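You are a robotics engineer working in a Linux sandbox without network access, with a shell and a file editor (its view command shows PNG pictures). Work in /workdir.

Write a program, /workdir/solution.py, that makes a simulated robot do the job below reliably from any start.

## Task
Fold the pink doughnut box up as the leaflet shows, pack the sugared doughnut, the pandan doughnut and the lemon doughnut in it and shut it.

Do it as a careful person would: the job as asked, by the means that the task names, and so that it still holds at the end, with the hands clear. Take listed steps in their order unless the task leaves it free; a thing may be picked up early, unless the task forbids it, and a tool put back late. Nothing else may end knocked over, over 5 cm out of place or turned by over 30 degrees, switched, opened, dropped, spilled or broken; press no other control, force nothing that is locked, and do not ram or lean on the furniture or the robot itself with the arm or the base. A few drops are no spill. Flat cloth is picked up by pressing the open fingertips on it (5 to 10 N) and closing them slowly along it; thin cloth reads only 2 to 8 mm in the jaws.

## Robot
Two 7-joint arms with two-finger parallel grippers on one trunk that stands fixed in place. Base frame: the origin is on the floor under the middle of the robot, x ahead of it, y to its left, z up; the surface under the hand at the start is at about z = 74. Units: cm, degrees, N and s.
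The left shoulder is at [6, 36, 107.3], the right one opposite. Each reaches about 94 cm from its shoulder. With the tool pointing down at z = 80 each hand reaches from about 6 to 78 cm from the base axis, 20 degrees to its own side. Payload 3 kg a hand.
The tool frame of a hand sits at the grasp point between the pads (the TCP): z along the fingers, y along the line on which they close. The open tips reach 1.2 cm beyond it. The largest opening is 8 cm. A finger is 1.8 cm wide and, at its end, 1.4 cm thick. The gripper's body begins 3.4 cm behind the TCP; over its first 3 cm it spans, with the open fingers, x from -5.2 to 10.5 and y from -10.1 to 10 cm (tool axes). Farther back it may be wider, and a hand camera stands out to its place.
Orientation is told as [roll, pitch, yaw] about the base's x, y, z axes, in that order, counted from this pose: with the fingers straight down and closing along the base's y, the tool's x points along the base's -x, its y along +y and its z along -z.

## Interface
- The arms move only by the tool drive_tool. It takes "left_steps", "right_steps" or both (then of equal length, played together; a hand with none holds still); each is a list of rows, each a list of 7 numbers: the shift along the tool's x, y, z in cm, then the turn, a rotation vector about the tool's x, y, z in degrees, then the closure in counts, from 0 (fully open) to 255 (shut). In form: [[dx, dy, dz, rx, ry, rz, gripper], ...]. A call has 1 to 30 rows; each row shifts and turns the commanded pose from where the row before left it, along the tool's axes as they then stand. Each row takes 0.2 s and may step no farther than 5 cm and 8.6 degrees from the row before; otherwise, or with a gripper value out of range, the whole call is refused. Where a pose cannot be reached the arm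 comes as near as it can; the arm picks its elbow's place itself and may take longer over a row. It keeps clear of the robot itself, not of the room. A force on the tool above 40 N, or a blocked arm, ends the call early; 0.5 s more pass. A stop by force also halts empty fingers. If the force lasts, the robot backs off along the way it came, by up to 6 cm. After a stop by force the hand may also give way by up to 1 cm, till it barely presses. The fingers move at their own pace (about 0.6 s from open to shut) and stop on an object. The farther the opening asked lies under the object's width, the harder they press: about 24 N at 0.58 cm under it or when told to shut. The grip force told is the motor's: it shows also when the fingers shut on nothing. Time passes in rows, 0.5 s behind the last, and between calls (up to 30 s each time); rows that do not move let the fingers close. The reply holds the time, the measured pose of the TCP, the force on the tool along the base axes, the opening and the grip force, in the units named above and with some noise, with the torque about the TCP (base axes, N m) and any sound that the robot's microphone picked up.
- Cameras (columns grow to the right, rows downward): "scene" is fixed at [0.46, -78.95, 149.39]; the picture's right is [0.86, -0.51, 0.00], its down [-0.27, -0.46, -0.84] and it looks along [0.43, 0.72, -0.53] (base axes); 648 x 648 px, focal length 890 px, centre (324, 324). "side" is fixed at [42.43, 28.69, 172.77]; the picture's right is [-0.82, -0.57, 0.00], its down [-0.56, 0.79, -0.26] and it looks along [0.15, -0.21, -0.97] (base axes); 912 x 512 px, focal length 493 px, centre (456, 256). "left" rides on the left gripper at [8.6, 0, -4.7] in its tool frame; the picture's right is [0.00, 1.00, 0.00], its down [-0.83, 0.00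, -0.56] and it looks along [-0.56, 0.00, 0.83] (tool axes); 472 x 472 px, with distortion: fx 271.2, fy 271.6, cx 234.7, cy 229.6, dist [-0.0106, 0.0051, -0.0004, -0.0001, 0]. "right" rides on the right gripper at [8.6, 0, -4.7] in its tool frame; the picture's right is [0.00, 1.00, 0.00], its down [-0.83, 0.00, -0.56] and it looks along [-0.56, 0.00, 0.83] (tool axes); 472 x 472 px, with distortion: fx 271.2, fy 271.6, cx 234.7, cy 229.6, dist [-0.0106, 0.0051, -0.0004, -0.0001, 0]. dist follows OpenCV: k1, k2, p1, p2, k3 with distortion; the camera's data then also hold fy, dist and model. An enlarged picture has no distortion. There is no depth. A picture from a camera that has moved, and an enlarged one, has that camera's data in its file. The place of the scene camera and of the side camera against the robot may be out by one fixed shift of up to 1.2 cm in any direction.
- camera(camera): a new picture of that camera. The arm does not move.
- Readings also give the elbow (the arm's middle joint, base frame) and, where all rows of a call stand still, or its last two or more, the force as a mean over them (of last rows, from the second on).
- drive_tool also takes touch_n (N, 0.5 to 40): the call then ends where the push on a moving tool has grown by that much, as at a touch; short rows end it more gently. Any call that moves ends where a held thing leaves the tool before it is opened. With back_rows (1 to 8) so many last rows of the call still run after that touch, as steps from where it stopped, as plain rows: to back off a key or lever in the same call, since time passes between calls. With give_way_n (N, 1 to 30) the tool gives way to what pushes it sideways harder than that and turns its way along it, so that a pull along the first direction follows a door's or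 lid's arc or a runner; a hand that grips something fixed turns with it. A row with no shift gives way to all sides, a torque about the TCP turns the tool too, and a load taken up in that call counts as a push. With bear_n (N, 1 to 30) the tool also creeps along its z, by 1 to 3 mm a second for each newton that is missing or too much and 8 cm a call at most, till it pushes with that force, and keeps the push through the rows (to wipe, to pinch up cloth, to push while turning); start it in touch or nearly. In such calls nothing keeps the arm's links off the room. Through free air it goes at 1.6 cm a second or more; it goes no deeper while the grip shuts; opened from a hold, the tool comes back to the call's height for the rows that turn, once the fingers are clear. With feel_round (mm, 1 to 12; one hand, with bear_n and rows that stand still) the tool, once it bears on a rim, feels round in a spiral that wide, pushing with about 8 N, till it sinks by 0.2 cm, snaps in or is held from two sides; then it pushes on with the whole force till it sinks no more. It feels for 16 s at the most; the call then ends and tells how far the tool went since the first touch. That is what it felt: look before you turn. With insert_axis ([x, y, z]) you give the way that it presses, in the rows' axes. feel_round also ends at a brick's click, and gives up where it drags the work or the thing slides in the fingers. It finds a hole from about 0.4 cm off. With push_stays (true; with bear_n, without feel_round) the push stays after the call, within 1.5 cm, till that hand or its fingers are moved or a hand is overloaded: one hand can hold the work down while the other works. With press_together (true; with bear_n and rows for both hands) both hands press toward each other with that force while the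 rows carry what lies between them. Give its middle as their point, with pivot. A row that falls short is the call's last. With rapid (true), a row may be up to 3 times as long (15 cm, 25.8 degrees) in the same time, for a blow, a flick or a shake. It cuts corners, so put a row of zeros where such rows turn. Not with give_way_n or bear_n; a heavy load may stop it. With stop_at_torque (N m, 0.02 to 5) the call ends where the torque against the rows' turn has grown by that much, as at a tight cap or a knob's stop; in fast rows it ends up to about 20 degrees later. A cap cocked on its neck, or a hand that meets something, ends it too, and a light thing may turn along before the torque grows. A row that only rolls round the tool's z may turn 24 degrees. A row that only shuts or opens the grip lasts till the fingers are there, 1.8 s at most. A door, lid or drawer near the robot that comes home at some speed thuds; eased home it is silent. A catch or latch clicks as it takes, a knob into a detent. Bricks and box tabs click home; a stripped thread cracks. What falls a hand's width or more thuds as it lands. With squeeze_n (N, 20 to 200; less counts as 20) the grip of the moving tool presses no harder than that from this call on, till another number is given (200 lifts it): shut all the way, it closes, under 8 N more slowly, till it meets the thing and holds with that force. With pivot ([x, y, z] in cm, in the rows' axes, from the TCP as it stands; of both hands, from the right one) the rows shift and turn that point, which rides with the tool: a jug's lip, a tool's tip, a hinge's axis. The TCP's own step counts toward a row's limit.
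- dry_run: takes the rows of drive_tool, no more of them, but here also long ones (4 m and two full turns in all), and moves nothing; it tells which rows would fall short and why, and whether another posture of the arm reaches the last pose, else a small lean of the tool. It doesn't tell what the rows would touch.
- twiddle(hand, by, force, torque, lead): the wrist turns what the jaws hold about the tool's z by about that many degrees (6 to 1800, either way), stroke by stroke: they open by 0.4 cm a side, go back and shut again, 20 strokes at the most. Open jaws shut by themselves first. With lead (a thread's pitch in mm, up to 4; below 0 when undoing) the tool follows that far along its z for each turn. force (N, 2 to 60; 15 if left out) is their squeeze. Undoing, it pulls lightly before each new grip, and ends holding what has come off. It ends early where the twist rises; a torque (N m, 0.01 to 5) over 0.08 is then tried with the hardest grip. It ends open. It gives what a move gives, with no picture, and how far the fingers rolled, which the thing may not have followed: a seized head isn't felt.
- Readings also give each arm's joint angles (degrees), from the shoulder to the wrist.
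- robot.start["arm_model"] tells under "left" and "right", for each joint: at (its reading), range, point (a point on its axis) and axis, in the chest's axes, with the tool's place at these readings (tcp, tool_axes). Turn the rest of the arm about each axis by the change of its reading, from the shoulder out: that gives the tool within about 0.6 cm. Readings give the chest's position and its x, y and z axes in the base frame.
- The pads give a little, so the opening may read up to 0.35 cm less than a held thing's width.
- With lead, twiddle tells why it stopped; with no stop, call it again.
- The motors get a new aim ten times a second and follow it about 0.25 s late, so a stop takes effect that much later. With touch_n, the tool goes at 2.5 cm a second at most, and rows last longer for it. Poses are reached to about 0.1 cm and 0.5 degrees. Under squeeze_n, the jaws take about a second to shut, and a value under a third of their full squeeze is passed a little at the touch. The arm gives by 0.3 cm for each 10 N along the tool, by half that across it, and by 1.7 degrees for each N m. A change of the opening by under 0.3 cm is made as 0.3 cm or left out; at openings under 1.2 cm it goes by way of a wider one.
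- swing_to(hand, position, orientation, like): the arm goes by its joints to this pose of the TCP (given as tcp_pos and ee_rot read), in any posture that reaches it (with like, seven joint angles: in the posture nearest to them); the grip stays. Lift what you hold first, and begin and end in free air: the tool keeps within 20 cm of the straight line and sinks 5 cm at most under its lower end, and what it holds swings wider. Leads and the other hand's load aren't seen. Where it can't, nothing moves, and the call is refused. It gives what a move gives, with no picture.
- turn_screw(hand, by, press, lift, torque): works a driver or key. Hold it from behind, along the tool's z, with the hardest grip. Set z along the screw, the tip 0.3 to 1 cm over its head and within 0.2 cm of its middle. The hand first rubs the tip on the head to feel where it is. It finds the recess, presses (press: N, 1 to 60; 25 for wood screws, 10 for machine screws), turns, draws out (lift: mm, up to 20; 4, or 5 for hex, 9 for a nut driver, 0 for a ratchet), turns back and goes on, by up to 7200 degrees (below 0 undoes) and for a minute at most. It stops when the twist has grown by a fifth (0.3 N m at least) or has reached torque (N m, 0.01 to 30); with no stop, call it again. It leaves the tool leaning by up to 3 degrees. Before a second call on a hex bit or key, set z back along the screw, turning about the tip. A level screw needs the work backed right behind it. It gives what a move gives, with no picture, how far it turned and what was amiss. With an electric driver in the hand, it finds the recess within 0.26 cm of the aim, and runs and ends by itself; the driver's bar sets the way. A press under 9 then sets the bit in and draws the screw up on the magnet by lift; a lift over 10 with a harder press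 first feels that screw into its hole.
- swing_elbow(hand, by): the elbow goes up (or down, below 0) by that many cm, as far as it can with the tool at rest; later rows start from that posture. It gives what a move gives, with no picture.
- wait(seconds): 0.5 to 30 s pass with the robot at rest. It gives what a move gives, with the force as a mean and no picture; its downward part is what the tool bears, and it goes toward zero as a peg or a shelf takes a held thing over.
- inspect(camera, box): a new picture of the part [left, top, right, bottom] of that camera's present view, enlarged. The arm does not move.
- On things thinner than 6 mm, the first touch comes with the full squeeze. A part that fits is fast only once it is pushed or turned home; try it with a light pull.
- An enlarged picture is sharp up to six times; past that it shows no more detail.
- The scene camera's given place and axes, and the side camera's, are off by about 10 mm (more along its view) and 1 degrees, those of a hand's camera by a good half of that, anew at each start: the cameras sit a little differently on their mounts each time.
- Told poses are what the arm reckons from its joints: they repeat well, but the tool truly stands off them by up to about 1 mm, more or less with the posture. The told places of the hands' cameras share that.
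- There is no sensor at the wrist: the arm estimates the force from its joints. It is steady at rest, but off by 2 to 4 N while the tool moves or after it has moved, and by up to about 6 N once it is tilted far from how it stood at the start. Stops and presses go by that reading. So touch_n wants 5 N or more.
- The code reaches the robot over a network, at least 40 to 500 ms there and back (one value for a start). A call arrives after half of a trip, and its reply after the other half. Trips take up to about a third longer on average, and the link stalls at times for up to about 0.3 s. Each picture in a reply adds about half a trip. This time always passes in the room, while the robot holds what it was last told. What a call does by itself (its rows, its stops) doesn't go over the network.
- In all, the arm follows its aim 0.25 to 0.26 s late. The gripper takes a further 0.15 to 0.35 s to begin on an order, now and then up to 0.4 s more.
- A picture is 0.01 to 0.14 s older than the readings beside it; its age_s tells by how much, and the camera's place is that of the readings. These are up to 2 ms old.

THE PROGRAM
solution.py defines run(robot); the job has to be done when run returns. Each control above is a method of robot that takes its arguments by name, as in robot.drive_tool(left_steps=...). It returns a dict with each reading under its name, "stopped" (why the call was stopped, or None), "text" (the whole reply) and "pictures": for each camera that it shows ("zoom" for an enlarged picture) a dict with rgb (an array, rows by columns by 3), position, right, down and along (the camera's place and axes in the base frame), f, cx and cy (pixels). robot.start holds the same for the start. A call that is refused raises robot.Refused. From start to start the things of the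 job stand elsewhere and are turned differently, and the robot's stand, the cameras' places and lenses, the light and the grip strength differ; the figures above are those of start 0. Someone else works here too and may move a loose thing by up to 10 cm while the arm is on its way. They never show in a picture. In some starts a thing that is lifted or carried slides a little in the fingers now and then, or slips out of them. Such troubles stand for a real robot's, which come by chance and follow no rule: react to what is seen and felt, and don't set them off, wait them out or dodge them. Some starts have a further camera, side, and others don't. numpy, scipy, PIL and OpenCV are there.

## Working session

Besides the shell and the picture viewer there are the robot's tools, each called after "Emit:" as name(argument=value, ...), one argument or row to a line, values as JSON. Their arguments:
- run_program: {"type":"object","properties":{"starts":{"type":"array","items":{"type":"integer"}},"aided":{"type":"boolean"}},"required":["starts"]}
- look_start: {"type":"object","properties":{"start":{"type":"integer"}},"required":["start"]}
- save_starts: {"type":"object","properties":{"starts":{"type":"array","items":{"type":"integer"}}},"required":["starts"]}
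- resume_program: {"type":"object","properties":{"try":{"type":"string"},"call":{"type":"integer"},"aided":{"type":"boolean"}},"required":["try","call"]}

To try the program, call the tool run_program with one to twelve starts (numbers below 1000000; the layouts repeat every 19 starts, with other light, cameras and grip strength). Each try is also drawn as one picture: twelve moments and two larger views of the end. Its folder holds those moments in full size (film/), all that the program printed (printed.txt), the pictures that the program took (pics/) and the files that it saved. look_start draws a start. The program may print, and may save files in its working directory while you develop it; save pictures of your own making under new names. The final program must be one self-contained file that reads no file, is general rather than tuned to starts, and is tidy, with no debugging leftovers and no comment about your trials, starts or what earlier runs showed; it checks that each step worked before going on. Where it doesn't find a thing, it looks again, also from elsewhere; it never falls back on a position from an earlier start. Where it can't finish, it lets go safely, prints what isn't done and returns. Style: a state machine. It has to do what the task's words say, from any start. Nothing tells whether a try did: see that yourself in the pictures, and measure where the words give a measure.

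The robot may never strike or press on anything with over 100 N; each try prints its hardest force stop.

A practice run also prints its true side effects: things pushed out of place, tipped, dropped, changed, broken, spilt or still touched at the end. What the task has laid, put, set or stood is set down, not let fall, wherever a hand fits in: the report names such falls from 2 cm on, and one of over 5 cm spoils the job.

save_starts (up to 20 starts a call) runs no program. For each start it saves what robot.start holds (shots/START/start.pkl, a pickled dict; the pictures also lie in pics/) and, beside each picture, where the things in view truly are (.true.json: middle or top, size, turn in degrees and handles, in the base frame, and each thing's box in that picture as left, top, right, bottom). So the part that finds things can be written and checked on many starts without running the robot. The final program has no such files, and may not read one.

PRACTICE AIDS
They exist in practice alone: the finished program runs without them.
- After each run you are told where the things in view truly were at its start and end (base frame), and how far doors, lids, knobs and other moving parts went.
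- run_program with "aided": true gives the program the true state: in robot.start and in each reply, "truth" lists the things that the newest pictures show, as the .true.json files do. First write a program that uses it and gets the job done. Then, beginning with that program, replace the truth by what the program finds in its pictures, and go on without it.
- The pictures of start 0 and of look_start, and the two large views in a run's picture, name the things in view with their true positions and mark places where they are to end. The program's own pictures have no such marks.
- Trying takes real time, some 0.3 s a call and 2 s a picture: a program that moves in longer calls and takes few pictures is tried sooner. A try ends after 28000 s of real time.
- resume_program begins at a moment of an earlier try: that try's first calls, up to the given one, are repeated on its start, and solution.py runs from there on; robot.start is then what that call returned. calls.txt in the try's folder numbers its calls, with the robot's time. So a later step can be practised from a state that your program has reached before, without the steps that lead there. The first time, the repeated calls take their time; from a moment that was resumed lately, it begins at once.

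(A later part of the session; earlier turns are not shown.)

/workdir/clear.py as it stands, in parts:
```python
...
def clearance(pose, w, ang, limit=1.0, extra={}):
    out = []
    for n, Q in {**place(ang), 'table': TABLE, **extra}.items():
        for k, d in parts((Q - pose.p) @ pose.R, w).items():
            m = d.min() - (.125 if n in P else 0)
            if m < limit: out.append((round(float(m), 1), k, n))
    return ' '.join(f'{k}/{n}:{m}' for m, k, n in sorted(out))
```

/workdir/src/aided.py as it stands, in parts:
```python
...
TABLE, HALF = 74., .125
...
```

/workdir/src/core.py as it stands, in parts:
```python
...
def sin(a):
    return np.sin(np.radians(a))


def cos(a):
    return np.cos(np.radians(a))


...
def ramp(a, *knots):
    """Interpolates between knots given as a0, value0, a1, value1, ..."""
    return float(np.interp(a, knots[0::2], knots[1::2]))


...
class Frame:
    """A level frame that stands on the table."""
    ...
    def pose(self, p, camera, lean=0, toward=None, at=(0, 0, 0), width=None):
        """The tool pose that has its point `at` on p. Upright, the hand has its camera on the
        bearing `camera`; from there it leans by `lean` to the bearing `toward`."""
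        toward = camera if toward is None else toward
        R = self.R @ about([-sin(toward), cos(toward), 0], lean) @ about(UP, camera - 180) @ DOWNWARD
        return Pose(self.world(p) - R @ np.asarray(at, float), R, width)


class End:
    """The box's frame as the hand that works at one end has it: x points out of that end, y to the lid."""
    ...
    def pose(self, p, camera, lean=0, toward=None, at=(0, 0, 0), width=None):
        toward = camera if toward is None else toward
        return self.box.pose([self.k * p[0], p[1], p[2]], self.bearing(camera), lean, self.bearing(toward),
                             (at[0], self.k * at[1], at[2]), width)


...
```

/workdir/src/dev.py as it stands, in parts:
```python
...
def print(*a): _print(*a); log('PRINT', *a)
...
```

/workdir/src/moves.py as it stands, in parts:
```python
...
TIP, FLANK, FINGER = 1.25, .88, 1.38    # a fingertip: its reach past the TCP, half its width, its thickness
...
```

```bash
cd /workdir; cat > /tmp/c1.py <<'EOF'
import sys; sys.path.insert(0,'/workdir')
from clear import *
import clear
for f in ('core','aided','moves'): exec(open(f'/workdir/src/{f}.py').read())
E=End(Frame([0,0,0],0),'right')
def way(e,z,lean,rr):
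    r = 4.4 / cos(min(e, 0) / 2) if e < 10 else ramp(e, 10, 4.4, 60, 3.9, 120, rr)
    touch = np.array([10.5, 5.65]) + r * np.array([cos(e), -sin(e)]) + HALF * np.array([sin(e), cos(e)])
    return E.pose([*touch, z], 180, lean, 0, at=(FLANK, -FINGER * np.clip(cos(e) * 2, -1, 1), TIP), width=0)
for z,lean,rr in ((4.1,69,2.8),(3.6,69,2.8),(3.6,73,2.8),(3.9,75,2.8),(4.1,78,2.8)):
  for back,lid in ((79,11),(84,0)):
    worst={}
    for e in (-45,-20,0,30,60,90,110,130,155):
        for t in clearance(way(e,z,lean,rr),0,dict(front=90,back=back,lid=lid,RfrontE=93,RbackE=max(0,e)),1.5).split():
            k,v=t.split(':')
            if k.split('/')[1]!='RbackE' or k.startswith('body'): worst[k]=min(worst.get(k,(9,)),(float(v),e))
    print(z,lean,back,lid,worst)
EOF
python3 /tmp/c1.py; ls runs/067_start2/film runs/067_start2/pics | head -40
```

```text
4.1 69 79 11 {'black/table': (0.5, -45), 'black/Rinner': (0.3, 30), 'cam/Rwing': (1.3, 60), 'black/Rtop': (0.3, 110), 'black/Router': (0.3, 110), 'tip/RfrontE': (0.8, 110), 'finger/RfrontE': (1.0, 130), 'body/Rwing': (0.4, 155), 'body/front': (1.3, 155), 'body/RbackE': (1.4, 155), 'body/RfrontE': (1.4, 155), 'body/back': (1.4, 155), 'finger/back': (1.5, 155)}
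4.1 69 84 0 {'black/table': (0.5, -45), 'black/Rinner': (0.3, 30), 'black/Rtop': (0.3, 110), 'black/Router': (0.3, 110), 'tip/RfrontE': (0.8, 110), 'finger/RfrontE': (1.0, 130), 'body/Rwing': (0.4, 155), 'finger/back': (1.0, 155), 'body/back': (1.3, 155), 'body/front': (1.3, 155), 'body/RbackE': (1.4, 155), 'body/RfrontE': (1.4, 155), 'tip/back': (1.4, 155)}
3.6 69 79 11 {'black/table': (0.0, -45), 'black/Rinner': (-0.2, 60), 'cam/Rwing': (1.3, 60), 'black/Rtop': (-0.2, 110), 'black/Router': (-0.2, 110), 'tip/RfrontE': (0.8, 110), 'finger/RfrontE': (1.0, 130), 'body/Rwing': (0.7, 155), 'body/RbackE': (1.3, 155), 'body/RfrontE': (1.3, 155), 'body/back': (1.3, 155), 'body/front': (1.3, 155), 'finger/back': (1.4, 155)}
3.6 69 84 0 {'black/table': (0.0, -45), 'black/Rinner': (-0.2, 60), 'black/Rtop': (-0.2, 110), 'black/Router': (-0.2, 110), 'tip/RfrontE': (0.8, 110), 'finger/RfrontE': (1.0, 130), 'body/Rwing': (0.8, 155), 'finger/back': (1.0, 155), 'body/RbackE': (1.3, 155), 'body/RfrontE': (1.3, 155), 'body/back': (1.3, 155), 'body/front': (1.3, 155), 'tip/back': (1.4, 155)}
3.6 73 79 11 {'black/table': (-0.4, -45), 'black/Rinner': (-0.6, 30), 'black/Rtop': (-0.6, 110), 'black/Router': (-0.6, 110), 'tip/RfrontE': (0.8, 110), 'finger/RfrontE': (1.0, 130), 'wrist/Rinner': (1.3, 110), 'body/Rwing': (1.2, 155), 'finger/back': (1.4, 155)}
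3.6 73 84 0 {'black/table': (-0.4, -45), 'black/Rinner': (-0.6, 30), 'black/Rtop': (-0.6, 110), 'black/Router': (-0.6, 110), 'tip/RfrontE': (0.8, 110), 'finger/RfrontE': (1.0, 130), 'wrist/Rinner': (1.3, 110), 'finger/back': (1.0, 155), 'body/Rwing': (1.3, 155), 'tip/back': (1.4, 155)}
3.9 75 79 11 {'black/table': (-0.4, -20), 'wrist/table': (1.3, -20), 'black/Rinner': (-0.6, 30), 'black/Rtop': (-0.6, 110), 'black/Router': (-0.6, 110), 'tip/RfrontE': (0.8, 110), 'wrist/Rinner': (1.1, 110), 'finger/RfrontE': (1.0, 130), 'body/Rwing': (1.2, 155), 'finger/back': (1.4, 155)}
3.9 75 84 0 {'black/table': (-0.4, -20), 'wrist/table': (1.3, -20), 'black/Rinner': (-0.6, 30), 'black/Rtop': (-0.6, 110), 'black/Router': (-0.6, 110), 'tip/RfrontE': (0.8, 110), 'wrist/Rinner': (1.1, 110), 'finger/RfrontE': (1.0, 130), 'finger/back': (1.1, 155), 'body/Rwing': (1.2, 155), 'tip/back': (1.4, 155)}
4.1 78 79 11 {'black/table': (-0.5, -45), 'wrist/table': (0.7, 130), 'black/Rinner': (-0.7, 30), 'black/Rtop': (-0.7, 90), 'black/Router': (-0.7, 110), 'wrist/Rinner': (0.5, 110), 'tip/RfrontE': (0.8, 110), 'finger/RfrontE': (1.0, 130), 'body/Rwing': (1.3, 155), 'finger/back': (1.4, 155)}
4.1 78 84 0 {'black/table': (-0.5, -45), 'wrist/table': (0.7, 130), 'black/Rinner': (-0.7, 30), 'black/Rtop': (-0.7, 90), 'black/Router': (-0.7, 110), 'wrist/Rinner': (0.5, 110), 'tip/RfrontE': (0.8, 110), 'finger/RfrontE': (1.0, 130), 'finger/back': (1.1, 155), 'body/Rwing': (1.4, 155), 'tip/back': (1.4, 155)}
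runs/067_start2/film:
00_0s.png
01_28s.png
02_53s.png
03_83s.png
04_109s.png
05_165s.png
06_232s.png
07_329s.png
08_434s.png
09_597s.png
10_744s.png
11_875s.png

runs/067_start2/pics:
000_left.json
000_left.png
000_right.json
000_right.png
000_scene.json
000_scene.png
000_side.json
000_side.png
002_left.json
002_left.png
003_right.json
003_right.png
006_left.json
006_left.png
007_right.json
007_right.png
009_left.json
009_left.png
010_right.json
010_right.png
013_left.json
013_left.png
014_right.json
014_right.png
037_left.json
```

```bash
cd /workdir; ls runs/067_start13/film; python3 -c "
from PIL import Image
a=Image.open('runs/067_start2/film/08_434s.png'); print(a.size); a.save('pics/t.png')"
```

```text
00_0s.png
01_19s.png
02_42s.png
03_110s.png
04_136s.png
05_204s.png
06_264s.png
07_352s.png
08_444s.png
09_521s.png
10_649s.png
11_758s.png
(640, 400)
```

View /workdir/pics/t.png

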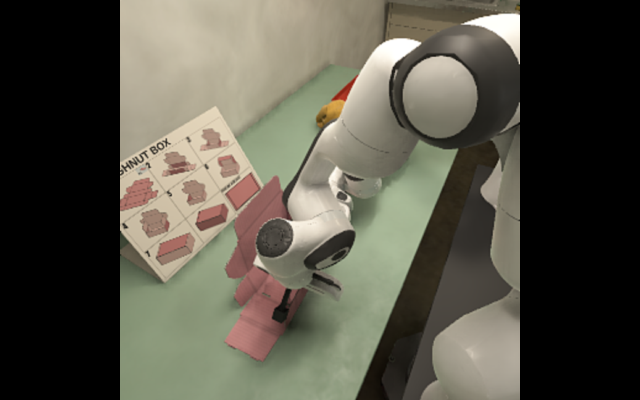

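```bash
cd /workdir; ls; wc -l src/*.py; cat build.sh; cat src/core.py
```

```text
__pycache__
build.sh
clear.py
fake.py
lg
lib0.py
lib1.py
mont.py
ortho.py
pics
rect.py
runs
shots
solution.py
src
src_old
start0
v
   20 src/aided.py
  180 src/core.py
   52 src/dev.py
   12 src/exp.py
  306 src/job.py
  330 src/moves.py
  330 src/steps.py
 1230 total
#!/bin/bash
cd /workdir/src && cat "$@" > ../solution.py && python3 -m py_compile ../solution.py
import re
import numpy as np
import cv2
from collections import Counter, namedtuple
from contextlib import suppress
from scipy.optimize import least_squares
from scipy.spatial.transform import Rotation

# ---------------------------------------------------------------- geometry
UP = np.array([0., 0., 1.])
DOWNWARD = np.diag([-1., 1., -1.])
SIDE = {'left': -1, 'right': 1}
OTHER = {'left': 'right', 'right': 'left'}
Pose = namedtuple('Pose', 'p R width', defaults=[None])


class Trouble(Exception):
    """A step did not work."""


def sin(a):
    return np.sin(np.radians(a))


def cos(a):
    return np.cos(np.radians(a))


def unit(v):
    v = np.asarray(v, float)
    return v / np.linalg.norm(v)


def about(axis, angle):
    return Rotation.from_rotvec(unit(axis) * np.radians(angle)).as_matrix()


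def wrap(a):
    return (a + 180) % 360 - 180


def ramp(a, *knots):
    """Interpolates between knots given as a0, value0, a1, value1, ..."""
    return float(np.interp(a, knots[0::2], knots[1::2]))


def raised(pose, by):
    return pose._replace(p=pose.p + UP * by)


def turned(pose, axis, angle, centre):
    Q = about(axis, angle)
    return Pose(centre + Q @ (pose.p - centre), Q @ pose.R, pose.width)


class Frame:
    """A level frame that stands on the table."""

    def __init__(self, origin, yaw):
        self.o, self.yaw, self.R = np.array(origin, float), float(yaw), about(UP, yaw)

    def world(self, p):
        return self.o + np.asarray(p, float) @ self.R.T

    def local(self, p):
        return (np.asarray(p, float) - self.o) @ self.R

    def child(self, x, y, yaw=0):
        return Frame(self.world([x, y, 0]), self.yaw + yaw)

    def pose(self, p, camera, lean=0, toward=None, at=(0, 0, 0), width=None):
        """The tool pose that has its point `at` on p. Upright, the hand has its camera on the
        bearing `camera`; from there it leans by `lean` to the bearing `toward`."""
        toward = camera if toward is None else toward
        R = self.R @ about([-sin(toward), cos(toward), 0], lean) @ about(UP, camera - 180) @ DOWNWARD
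        return Pose(self.world(p) - R @ np.asarray(at, float), R, width)


class End:
    """The box's frame as the hand that works at one end has it: x points out of that end, y to the lid."""

    def __init__(self, box, hand):
        self.box, self.hand, self.other, self.k = box, hand, OTHER[hand], SIDE[hand]

    def bearing(self, b):
        return b if self.k > 0 else 180 - b

    def pose(self, p, camera, lean=0, toward=None, at=(0, 0, 0), width=None):
        toward = camera if toward is None else toward
        return self.box.pose([self.k * p[0], p[1], p[2]], self.bearing(camera), lean, self.bearing(toward),
                             (at[0], self.k * at[1], at[2]), width)


# ---------------------------------------------------------------- motion
class Hands:
    """Drives both tools through poses in the base frame and keeps track of their aims."""

    def __init__(self, robot):
        self.robot, self.reply, self.heard = robot, robot.start, 0
        self.closure = {h: self.counts(self.width(h)) for h in SIDE}
        self.aim = {h: self.pose(h) for h in SIDE}

    @staticmethod
    def counts(width):
        return int(round(255 * (1 - np.clip(width, 0, 8) / 8)))

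    def pose(self, hand):
        R = Rotation.from_euler('xyz', self.reply[hand + '_ee_rot'], degrees=True).as_matrix()
        return Pose(np.array(self.reply[hand + '_tcp_pos'], float), R @ DOWNWARD)

    def force(self, hand):
        return np.array(self.reply[hand + '_wrist_force'], float)

    def width(self, hand):
        return float(self.reply[hand + '_grip_width'])

    def cut(self, ways, step, turn):
        """Cuts the ways into poses one row apart, in step with each other."""
        legs = max(len(w) for w in ways.values())
        ways = {h: [self.aim[h]] + list(w) + [w[-1]] * (legs - len(w)) for h, w in ways.items()}
        poses = {h: [] for h in ways}
        for i in range(legs):
            shift = {h: w[i + 1].p - w[i].p for h, w in ways.items()}
            spin = {h: Rotation.from_matrix(w[i].R.T @ w[i + 1].R).as_rotvec() for h, w in ways.items()}
            n = max(max(np.linalg.norm(shift[h]) / step, np.degrees(np.linalg.norm(spin[h])) / turn) for h in ways)
            n = max(1, int(np.ceil(n - 1e-6)))
            for h, w in ways.items():
                poses[h] += [Pose(w[i].p + shift[h] * k / n, w[i].R @ Rotation.from_rotvec(spin[h] * k / n).as_matrix(),
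                                  w[i + 1].width) for k in range(1, n + 1)]
        return poses

    def rows(self, hand, poses):
        rows, last, closure = [], self.aim[hand], self.closure[hand]
        for pose in poses:
            closure = closure if pose.width is None else self.counts(pose.width)
            spin = Rotation.from_matrix(last.R.T @ pose.R).as_rotvec(degrees=True)
            rows.append([*map(float, last.R.T @ (pose.p - last.p)), *map(float, spin), closure])
            last = pose
        return rows

    def move(self, ways, step=4.5, turn=8., **options):
        """Follows the ways. Card that springs out of the jaws ends a call; the rest is then driven anew."""
        poses = self.cut(ways, step, turn)
        while any(poses.values()):
            rows = {h: self.rows(h, p[:30]) for h, p in poses.items()}
            self.reply = self.robot.drive_tool(**{h + '_steps': r for h, r in rows.items()}, **options)
            self.heard += self.reply['text'].count('click')
            stopped, short = self.reply['stopped'], 'short' in self.reply['text']
            done = int(re.search(r'row (\d+)', stopped).group(1)) if stopped and 'row ' in stopped else 30
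            for h, r in rows.items():
                self.closure[h], self.aim[h] = r[:done][-1][6], poses[h][:done][-1]._replace(width=None)
            poses = {h: p[done:] for h, p in poses.items()}
            if stopped or short:
                meant, self.aim = self.aim, {h: self.pose(h) for h in SIDE}
                if short or 'held thing' not in stopped:
                    raise Trouble(stopped or 'a pose is out of reach')
                poses = self.cut({h: [meant[h]] + poses.get(h, []) for h in SIDE}, step, turn)

    def reaches(self, ways):
        """Tells whether the arms could follow the ways; nothing moves."""
        rows = {h + '_steps': self.rows(h, p) for h, p in self.cut(ways, 400, 180).items()}
        return 'short' not in self.robot.dry_run(**rows)['text']

    def go(self, hand, *poses, **options):
        self.move({hand: poses}, **options)

    def shifted(self, hand, by, width=None):
        return Pose(self.aim[hand].p + np.asarray(by, float), self.aim[hand].R, width)

    def wait(self, seconds):
        for start in np.arange(0, seconds, 30):
            self.reply = self.robot.wait(seconds=float(min(30, seconds - start)))

    def press(self, hand, pose, force):
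        """Comes down on the pose from just above it and bears on with about that force."""
        self.go(hand, raised(pose, .8))
        idle = self.force(hand)[2]
        self.go(hand, raised(pose, -force / 45), step=.3)
        missing = force - (self.force(hand)[2] - idle)
        self.go(hand, self.shifted(hand, -UP * np.clip(missing / 35, -.3, .4)), step=.15)
```

```bash
cd /workdir; cat src/moves.py
```

```text
# ---------------------------------------------------------------- hand movements on the card
TIP, FLANK, FINGER = 1.25, .88, 1.38    # a fingertip: its reach past the TCP, half its width, its thickness


def underside(r, a):
    """The point at radius r on the outer face of a panel that stands at angle a, in its hinge's frame."""
    return [r * cos(a) + HALF * sin(a), 0, HALF + r * sin(a) - HALF * cos(a)]


def pusher(hinge, reach, a, lean, overlap):
    """Shut fingers behind a panel of that reach: its edge lies on their flank, later their tip on its face."""
    if a < 90 - lean:
        return hinge.pose(underside(reach, a), 0, lean, at=(-FLANK, 0, TIP - overlap), width=0)
    return hinge.pose(underside(reach - overlap, a), 0, lean, at=(-FLANK, 0, TIP), width=0)


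def presser(box, x, y, bearing, height=0.):
    """Open fingers with the lower edges of their tips at that height over the flat card."""
    return box.pose([x, y, 2 * HALF + height], bearing, 25, at=(FLANK, 0, TIP), width=8)


class Lift:
    """Walks the shut fingertips down the cut edge of a flat panel, corner by corner, till it lies on their flank."""
    STEP = .55
    YAW, ROLL = np.degrees(np.arcsin([.2 / FINGER, STEP / 2 / FINGER]))

    def __init__(self, hinge, reach, leaned=1.8):
        self.hinge, self.reach, self.leaned, self.push = hinge, reach, leaned, 0.

    def corner(self, k, x, z, yaw, roll, lean=0, up=0):
        return self.hinge.pose([x, k * FINGER, z], yaw, np.hypot(roll, lean), np.degrees(np.arctan2(-roll, lean)),
                               at=(-FLANK, -k * FINGER, TIP - up), width=0)

    def ready(self):
        return self.corner(1, self.reach + 1.2, 2.5, self.YAW, 0)

    def feel_edge(self, H, hand):
        """Finds the table, then slides along just over it till the card's edge pushes back."""
        def skim(x, z):
            H.go(hand, self.corner(1, x, z, self.YAW, 0), step=.15)
            return H.pose(hand).p[2] - H.aim[hand].p[2], H.force(hand) @ self.hinge.R[:, 0]
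        H.go(hand, self.corner(1, self.reach + 1.2, .4, self.YAW, 0), step=.4)
        table = np.clip(skim(self.reach + 1.2, -.25)[0] - .25, -.15, .15)
        skim(self.reach + 1.2, table + .1)
        lag, idle = skim(self.reach + .6, table + .03)
        for self.push in np.arange(-.15, 1.3, .15):
            if skim(self.reach - self.push, table + .03 - np.clip(lag, -.1, .1))[1] > idle + 5:
                break

    def walk(self, H, hand):
        self.feel_edge(H, hand)
        near, top = self.reach - self.push, self.STEP + .2
        self.push += .15
        H.go(hand, self.corner(1, near - .05, top, self.YAW, self.ROLL), self.corner(1, near - .1, top, 0, self.ROLL),
             self.corner(-1, near - .15, .2, -self.YAW, self.ROLL), step=.2, turn=3)

    def at(self, height, ease=0., overlap=STEP):
        x = np.sqrt(self.reach ** 2 - height ** 2) - self.push + ease
        k = ramp(height, .7, 1, 1.4, 0)
        return self.corner(-1, x, height + .2, -self.YAW * k, self.ROLL * k,
                           ramp(height, .6, 0, self.leaned, 27), overlap)


HEIGHTS = (.8, 1, 1.2, 1.4, 1.6, 1.8, 2.2, 2.8, 3.4, 4, 5, 6, 7, 8.5, 10)


def lift_front(H, hand, hinge):
    """Raises the flat front wall and lets it down to where it rests."""
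    lift = Lift(hinge, 6.5)
    H.go(hand, raised(lift.ready(), 3), lift.ready())
    lift.walk(H, hand)
    H.go(hand, *[lift.at(6.5 * sin(a), ramp(a, 25, 0, 45, .5), ramp(a, 25, .55, 60, 1.3))
                    for a in (6, 7.5, *range(9, 20, 2), 22, 25, 28, 31, *range(35, 61, 5))])
    H.go(hand, *[pusher(hinge, 6.5, a, 27, 1) for a in (50, 40, 30, 20)], step=1)


def crease_front(H, hand, hinge, first):
    """Bends the front wall far over and holds it there, so that it springs back to upright."""
    def way(a):
        return pusher(hinge, 6.5, a, ramp(a, 70, 27, 120, 15), 1.3)
    H.go(hand, *map(way, [*range(first, 148, 5), 150]), step=1)
    H.wait(60)
    H.go(hand, *map(way, range(145, 59, -10)), step=1.5)
    H.go(hand, H.shifted(hand, 5 * UP))


def fold_back(H, box, angle):
    """Raises back wall, lid and tuck flap as one sheet, and creases the back wall's hinge."""
    reach = 23.35

    def hinge(a):
        return box.child(ramp(a, 66, 4.5, 100, -1), 5.65, 90)

    def rising(a):
        return pusher(hinge(a), reach - ramp(a, 30, .6, 70, .2), a, 27, ramp(a, 35, .55, 55, 1.2, 64, 1.2, 75, 3))

    def way(a):
        radius = ramp(a, 95, 20, 110, 17, 120, 12, 128, 8, 134, 5.5)
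        return pusher(hinge(a), reach, a, ramp(a, 120, 27, 140, 18), reach - radius)
    first = int(np.clip(angle - 10, 5, 80))
    if angle < 8:
        lift, first = Lift(hinge(0), reach), 30
        H.go('left', raised(lift.ready(), 20), raised(lift.ready(), 8), lift.ready())
        lift.walk(H, 'left')
        H.go('left', *map(lift.at, HEIGHTS))
    else:
        beyond = pusher(hinge(first), reach + 2.5, first, 27, .5)
        H.go('left', raised(beyond, 24 - reach * sin(first)), beyond, rising(first))
    H.go('left', *map(rising, [*range(first, 75, 5), 75]), step=1.5)
    H.go('left', *map(way, [*range(80, 96, 5), *range(100, 121, 4), *range(122, 151, 2)]), step=1.5)
    H.wait(60)
    H.go('left', *map(way, [*range(146, 99, -4), 90, 80, 70]), step=2.5)
    H.go('left', raised(way(70), 12))


def front_grip(E, firm, y=-5.7, z=0., width=0):
    """On the front wall: in its middle to tow the box, or near the other end to hold it firmly."""
    x, height, lean = (-5.5, 4.7, 20) if firm else (0, 4.2, 0)
    return E.pose([x, y, height + z], 180, lean, width=width)


def pinch_front(H, E, firm):
    """The hand of the other end takes the front wall; for a firm hold it then presses it down."""
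    z = .35 * firm
    H.go(E.other, front_grip(E, firm, -7.5, 5, 7), front_grip(E, firm, -7.2, z, 7), front_grip(E, firm, z=z, width=5),
         front_grip(E, firm, z=z), step=1.5)
    H.go(E.other, front_grip(E, firm, z=z), front_grip(E, firm), step=.2)
    if not .1 < H.width(E.other) < .7:
        raise Trouble('the front wall is not in the jaws')


def side_grip(E, y=-3.1, z=0., width=0):
    return E.pose([-10.5, y, 5.2 + z], -90, 30, width=width)


def pinch_side(H, E):
    """The hand of the other end takes the finished side wall there and presses it down."""
    H.go(E.other, side_grip(E, z=1.8, width=4.5), side_grip(E, z=.3, width=4.5), side_grip(E, z=.3), step=1.5)
    H.go(E.other, side_grip(E, z=.3), side_grip(E), step=.2)
    if not .5 < H.width(E.other) < 1.3:
        raise Trouble('the side wall is not in the jaws')


def rim_press(E, height=0.):
    return E.pose([-10.95, 0, 6.77 + height], 180, 38, at=(.7 - FLANK, 0, TIP), width=8)


def fold_front_ear(H, E):
    """The back of one open finger sweeps the ear far in and holds it there."""
    def way(e):
        touch = np.array([10.5, -5.65]) + 3.4 * np.array([cos(e), sin(e)]) + HALF * np.array([sin(e), -cos(e)])
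        return E.pose([*touch, 3.7], -90, at=(-FLANK * np.clip(cos(e) * 3, -1, 1), ramp(e, 0, 4.7, 20, 6.2), 0), width=8)
    H.go(E.hand, E.pose([26, -8, 22], -90, width=8), raised(way(-35), 5))
    H.go(E.hand, way(-35), step=2)
    H.go(E.hand, *map(way, range(-20, 151, 10)), step=1)
    H.wait(20)
    H.go(E.hand, *map(way, range(140, 49, -10)), step=1.5)
    H.go(E.hand, E.pose([26, -5, 12], -90, width=8))


def level(E, x, y, z, width=0):
    """A hand that lies almost level and points in from the end, under the lid's wing."""
    return E.pose([x, y, z], 180, 69, 0, width=width)


def lay_hand(H, E):
    H.go(E.hand, E.pose([26, 0, 16], -90, width=0), E.pose([26, 4, 12], -135, 35, 0), level(E, 21, 10, 6))


def stand_hand(H, E):
    H.go(E.hand, E.pose([26, 0, 12], -135, 35, 0), E.pose([28, 0, 16], -90))


def fold_back_ear(H, E):
    def way(e):
        r = 4.4 / cos(min(e, 0) / 2) if e < 10 else ramp(e, 10, 4.4, 60, 3.9, 120, 2.8)
        touch = np.array([10.5, 5.65]) + r * np.array([cos(e), -sin(e)]) + HALF * np.array([sin(e), cos(e)])
        return E.pose([*touch, 4.1], 180, 69, 0, at=(FLANK, -FINGER * np.clip(cos(e) * 2, -1, 1), TIP), width=0)
    lay_hand(H, E)
    H.go(E.hand, way(-45), step=1.5)
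    H.go(E.hand, *map(way, [*range(-30, 91, 10), *range(95, 156, 5)]), step=1)
    H.wait(20)
    H.go(E.hand, *map(way, range(145, 49, -10)), step=1.5)
    H.go(E.hand, level(E, 21, 2, 6))
    stand_hand(H, E)


def erect_back(H, E):
    """Pushes the sagging back wall upright, so that its ear lies where the side wall will wrap it."""
    lay_hand(H, E)
    H.go(E.hand, level(E, 17, 11.5, 4.5, 3), level(E, 10, 11.5, 4.5, 3), step=2)
    H.go(E.hand, level(E, 10, 8.3, 4.5, 3), step=.5)
    H.go(E.hand, level(E, 10, 10, 4.5, 3), level(E, 21, 10, 6), step=2)
    stand_hand(H, E)


def lift_flap(H, E):
    """Raises the flat side flap and lets it down to where it rests."""
    reach, hinge = 13.58, E.box.child(E.k * 10.82, 0, E.bearing(0))
    lift = Lift(hinge, reach, 4.5)
    H.go(E.hand, raised(lift.ready(), 12), lift.ready())
    lift.walk(H, E.hand)
    H.go(E.hand, *map(lift.at, HEIGHTS[:-3]))
    H.go(E.hand, *[pusher(hinge, reach - ramp(a, 30, .6, 70, .2), a, 27, ramp(a, 35, .55, 55, 1.2))
                   for a in range(30, 71, 5)], step=1.5)
    H.wait(15)
    H.go(E.hand, *[pusher(hinge, reach, a, 27, 1.5) for a in range(60, 29, -10)], step=1.5)
    H.go(E.hand, E.pose([27, 0, 8], 0, 20), E.pose([30, 0, 12], -90, width=8))


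def roll_flap(H, E):
    """One open finger stands the flap up and rolls its inner wall over the ears; then the jaws clamp
    the double wall and push its tabs down into their slots."""
    def pose(x, z, lean=0, at=(0, 0, 0), width=8):
        return turned(E.pose([x, -.8, z], -90, lean, 0, at, width), E.box.R[:, 0], 8, E.box.world([0, -.8, z]))

    def rising(a):
        x, _, z = underside(13.4, a)
        return pose(10.82 + x, z, ramp(a, 30, 0, 60, 20), (0, 4 + FINGER, TIP - 1.6))

    def rolling(a, width=8):
        x, _, z = underside(ramp(a, 110, 4.6, 180, 4, 210, 3.4), a)
        return pose(10.35 + x, ramp(a, 180, 7, 230, 6.55) + z, ramp(a, 130, 20, 200, 0),
                    (0, width / 2 + ramp(a, 150, FINGER, 190, 0), TIP), width)

    def clamp(x, z, width):
        H.go(E.hand, pose(x, z, width=width), step=.4)
        H.wait(.5)
    H.go(E.hand, pose(25.5, 6.6, 0, (0, 4 + FINGER, TIP - 1.6)), rising(29), step=2)
    H.go(E.hand, *map(rising, range(35, 86, 5)), step=1)
    H.go(E.hand, *map(rolling, range(110, 201, 10)), step=1)
    H.go(E.hand, *[rolling(200, w) for w in (7.5, 7, 6.5, 6, 5.5, 5, 4.5, 4.1)], step=1)
    for stage in ((9.05, 4, 3.8), (9.6, 3.8, 2.6), (10.1, 3.9, 1.5), (10.4, 4, 0)):
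        clamp(*stage)
    jammed, heard = H.width(E.hand) > 1.3, H.heard
    if not jammed:
        for stage in ((10.4, 4, .9), (10.4, 3, .9), (10.4, 3, 2.2)):
            clamp(*stage)
    H.go(E.hand, H.shifted(E.hand, 0, 3), pose(10.4, 9, width=3), E.pose([24, -3, 14], -90))
    if jammed or H.heard == heard:
        raise Trouble('the tabs have not clicked home')


def fold_wing(H, E):
    """The jaws come in level, bend the wing far in and squeeze it toward the lid."""
    def way(e):
        r = ramp(e, 60, 4.3, 120, 3.4)
        w = min(6.5, r * sin(e) + .3 + ramp(e, 110, 2.8, 156, 0)) if e > 90 else ramp(e, 30, 2, 70, 6.5)
        touch = [9.7 + r * cos(e) + HALF * sin(e), 5.9 - r * sin(e) + HALF * cos(e), 13.2]
        return E.pose(touch, 180, 80, 0, at=(FLANK, -w / 2 - ramp(e, 70, FINGER, 110, 0), TIP), width=w)
    H.go(E.hand, E.pose([28, 0, 18], -90, width=2), E.pose([26, 5, 17], -135, 40, 0), E.pose([21, 10.5, 13.4], 180, 80, 0))
    H.go(E.hand, way(-30), step=1.5)
    H.go(E.hand, *map(way, [*range(-20, 131, 10), 138, 146, 156]), step=1)
    H.wait(20)
    H.go(E.hand, *map(way, (140, 120, 100, 80)), step=1.5)
    H.go(E.hand, E.pose([21, 4, 13.4], 180, 80, 0), E.pose([26, 0, 17], -135, 40, 0), E.pose([28, 0, 18], -90))


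def along(a):
    """The direction, in the box's frame, of a lid or tuck flap that has turned by a from upright."""
    return np.array([0, -sin(a), cos(a)])


def fold_tuck(H, E, lid, tuck):
    """Pinches the tuck flap and turns it far over while the lid bends back, which leaves the box wide open."""
    def way(angles, r=4.7, width=0):
        p = np.array([4, 5.85, 6.63]) + 10.95 * along(angles[0]) + r * along(sum(angles))
        return E.pose(p, 0, sum(angles), -90, width=width)
    first, bent = np.array([lid, tuck]), np.array([-68, 130])
    H.go(E.hand, way(first, 13, 7))
    H.go(E.hand, way(first, 4.7, 7), way(first), step=1.5)
    H.wait(.5)
    if not .1 < H.width(E.hand) < .7:
        raise Trouble('the tuck flap is not in the jaws')
    H.go(E.hand, *map(way, np.linspace(first, bent, 21)), step=1, turn=5)
    H.wait(20)
    H.go(E.hand, *map(way, np.linspace(bent, .6 * bent, 8)), step=1)
    H.go(E.hand, way(.6 * bent, 4.7, 5))
    H.go(E.hand, way(.6 * bent, 12, 5), E.pose([20, -2, 32], -45))


def shut_lid(H, E, lid, tuck):
    """One finger brings the lid over while the other bends the tuck flap in behind the front wall;
    then the first presses the lid home."""
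    width, last, hinge = 5., 68, np.array([-3, 5.55, 6.63])

    def straddle(a, off=0):
        t = ramp(a, min(lid, -10), tuck, 0, 95, 30, 114, 56, 114, last, 104)
        touch = hinge + 10.95 * along(a) + 3 * along(a + t) + (HALF + off) * along(a + t - 90)
        depth = HALF - (touch - hinge) @ along(a - 90)
        lean = max(-5, a - np.degrees(np.arccos(min(1, depth / width))))
        at = (0, width / 2 + ramp(a + t - lean, 75, FINGER, 105, 0), TIP)
        return E.pose(touch, 0, lean, -90, at, width), lean

    pose, leaned = straddle(last)
    radius = np.hypot(*(E.box.local(pose.p + pose.R @ [0, -E.k * width / 2, TIP]) - hinge)[1:])

    def press(a):
        touch = hinge + (radius + ramp(a, last, 0, 90, 1)) * along(a) + HALF * along(a - 90)
        return E.pose(touch, 0, ramp(a, last, leaned, 78, 2, 88, -5), -90, (0, -width / 2, TIP), width)
    H.go(E.hand, raised(straddle(lid, 2)[0], 8), straddle(lid, 1.5)[0])
    angles = [*np.arange(lid, 30, 4), *range(32, 46, 3), *range(48, last + 1, 2)]
    H.go(E.hand, *[straddle(a)[0] for a in angles if a >= lid], step=.7)
    H.go(E.hand, *map(press, (70, 72, 74, 76, 78, 82, 86, 88, 90, 92)), step=.5)
    H.wait(30)
    H.go(E.hand, raised(press(92), 1.5), step=.3)
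    H.go(E.hand, raised(press(92), 14))


# ---------------------------------------------------------------- hand movements on the doughnuts
def holds_doughnut(H):
    """A light grip's force reads unevenly, so it is read up to three times."""
    for _ in range(3):
        if H.reply['right_grip_force'] > .55:
            return True
        H.wait(.5)
    return False


def grip_doughnut(H, pose):
    """Narrows the jaws, a millimetre more at each go, till they just bear on the soft doughnut."""
    for width in (5.25, 5.15, 5.05, 4.95, 4.85):
        H.go('right', pose._replace(width=5.75))
        H.go('right', *[pose._replace(width=width)] * 3)
        H.wait(.5)
        if H.reply['right_grip_force'] > .8:
            return
    raise Trouble('there is no doughnut in the jaws')
```

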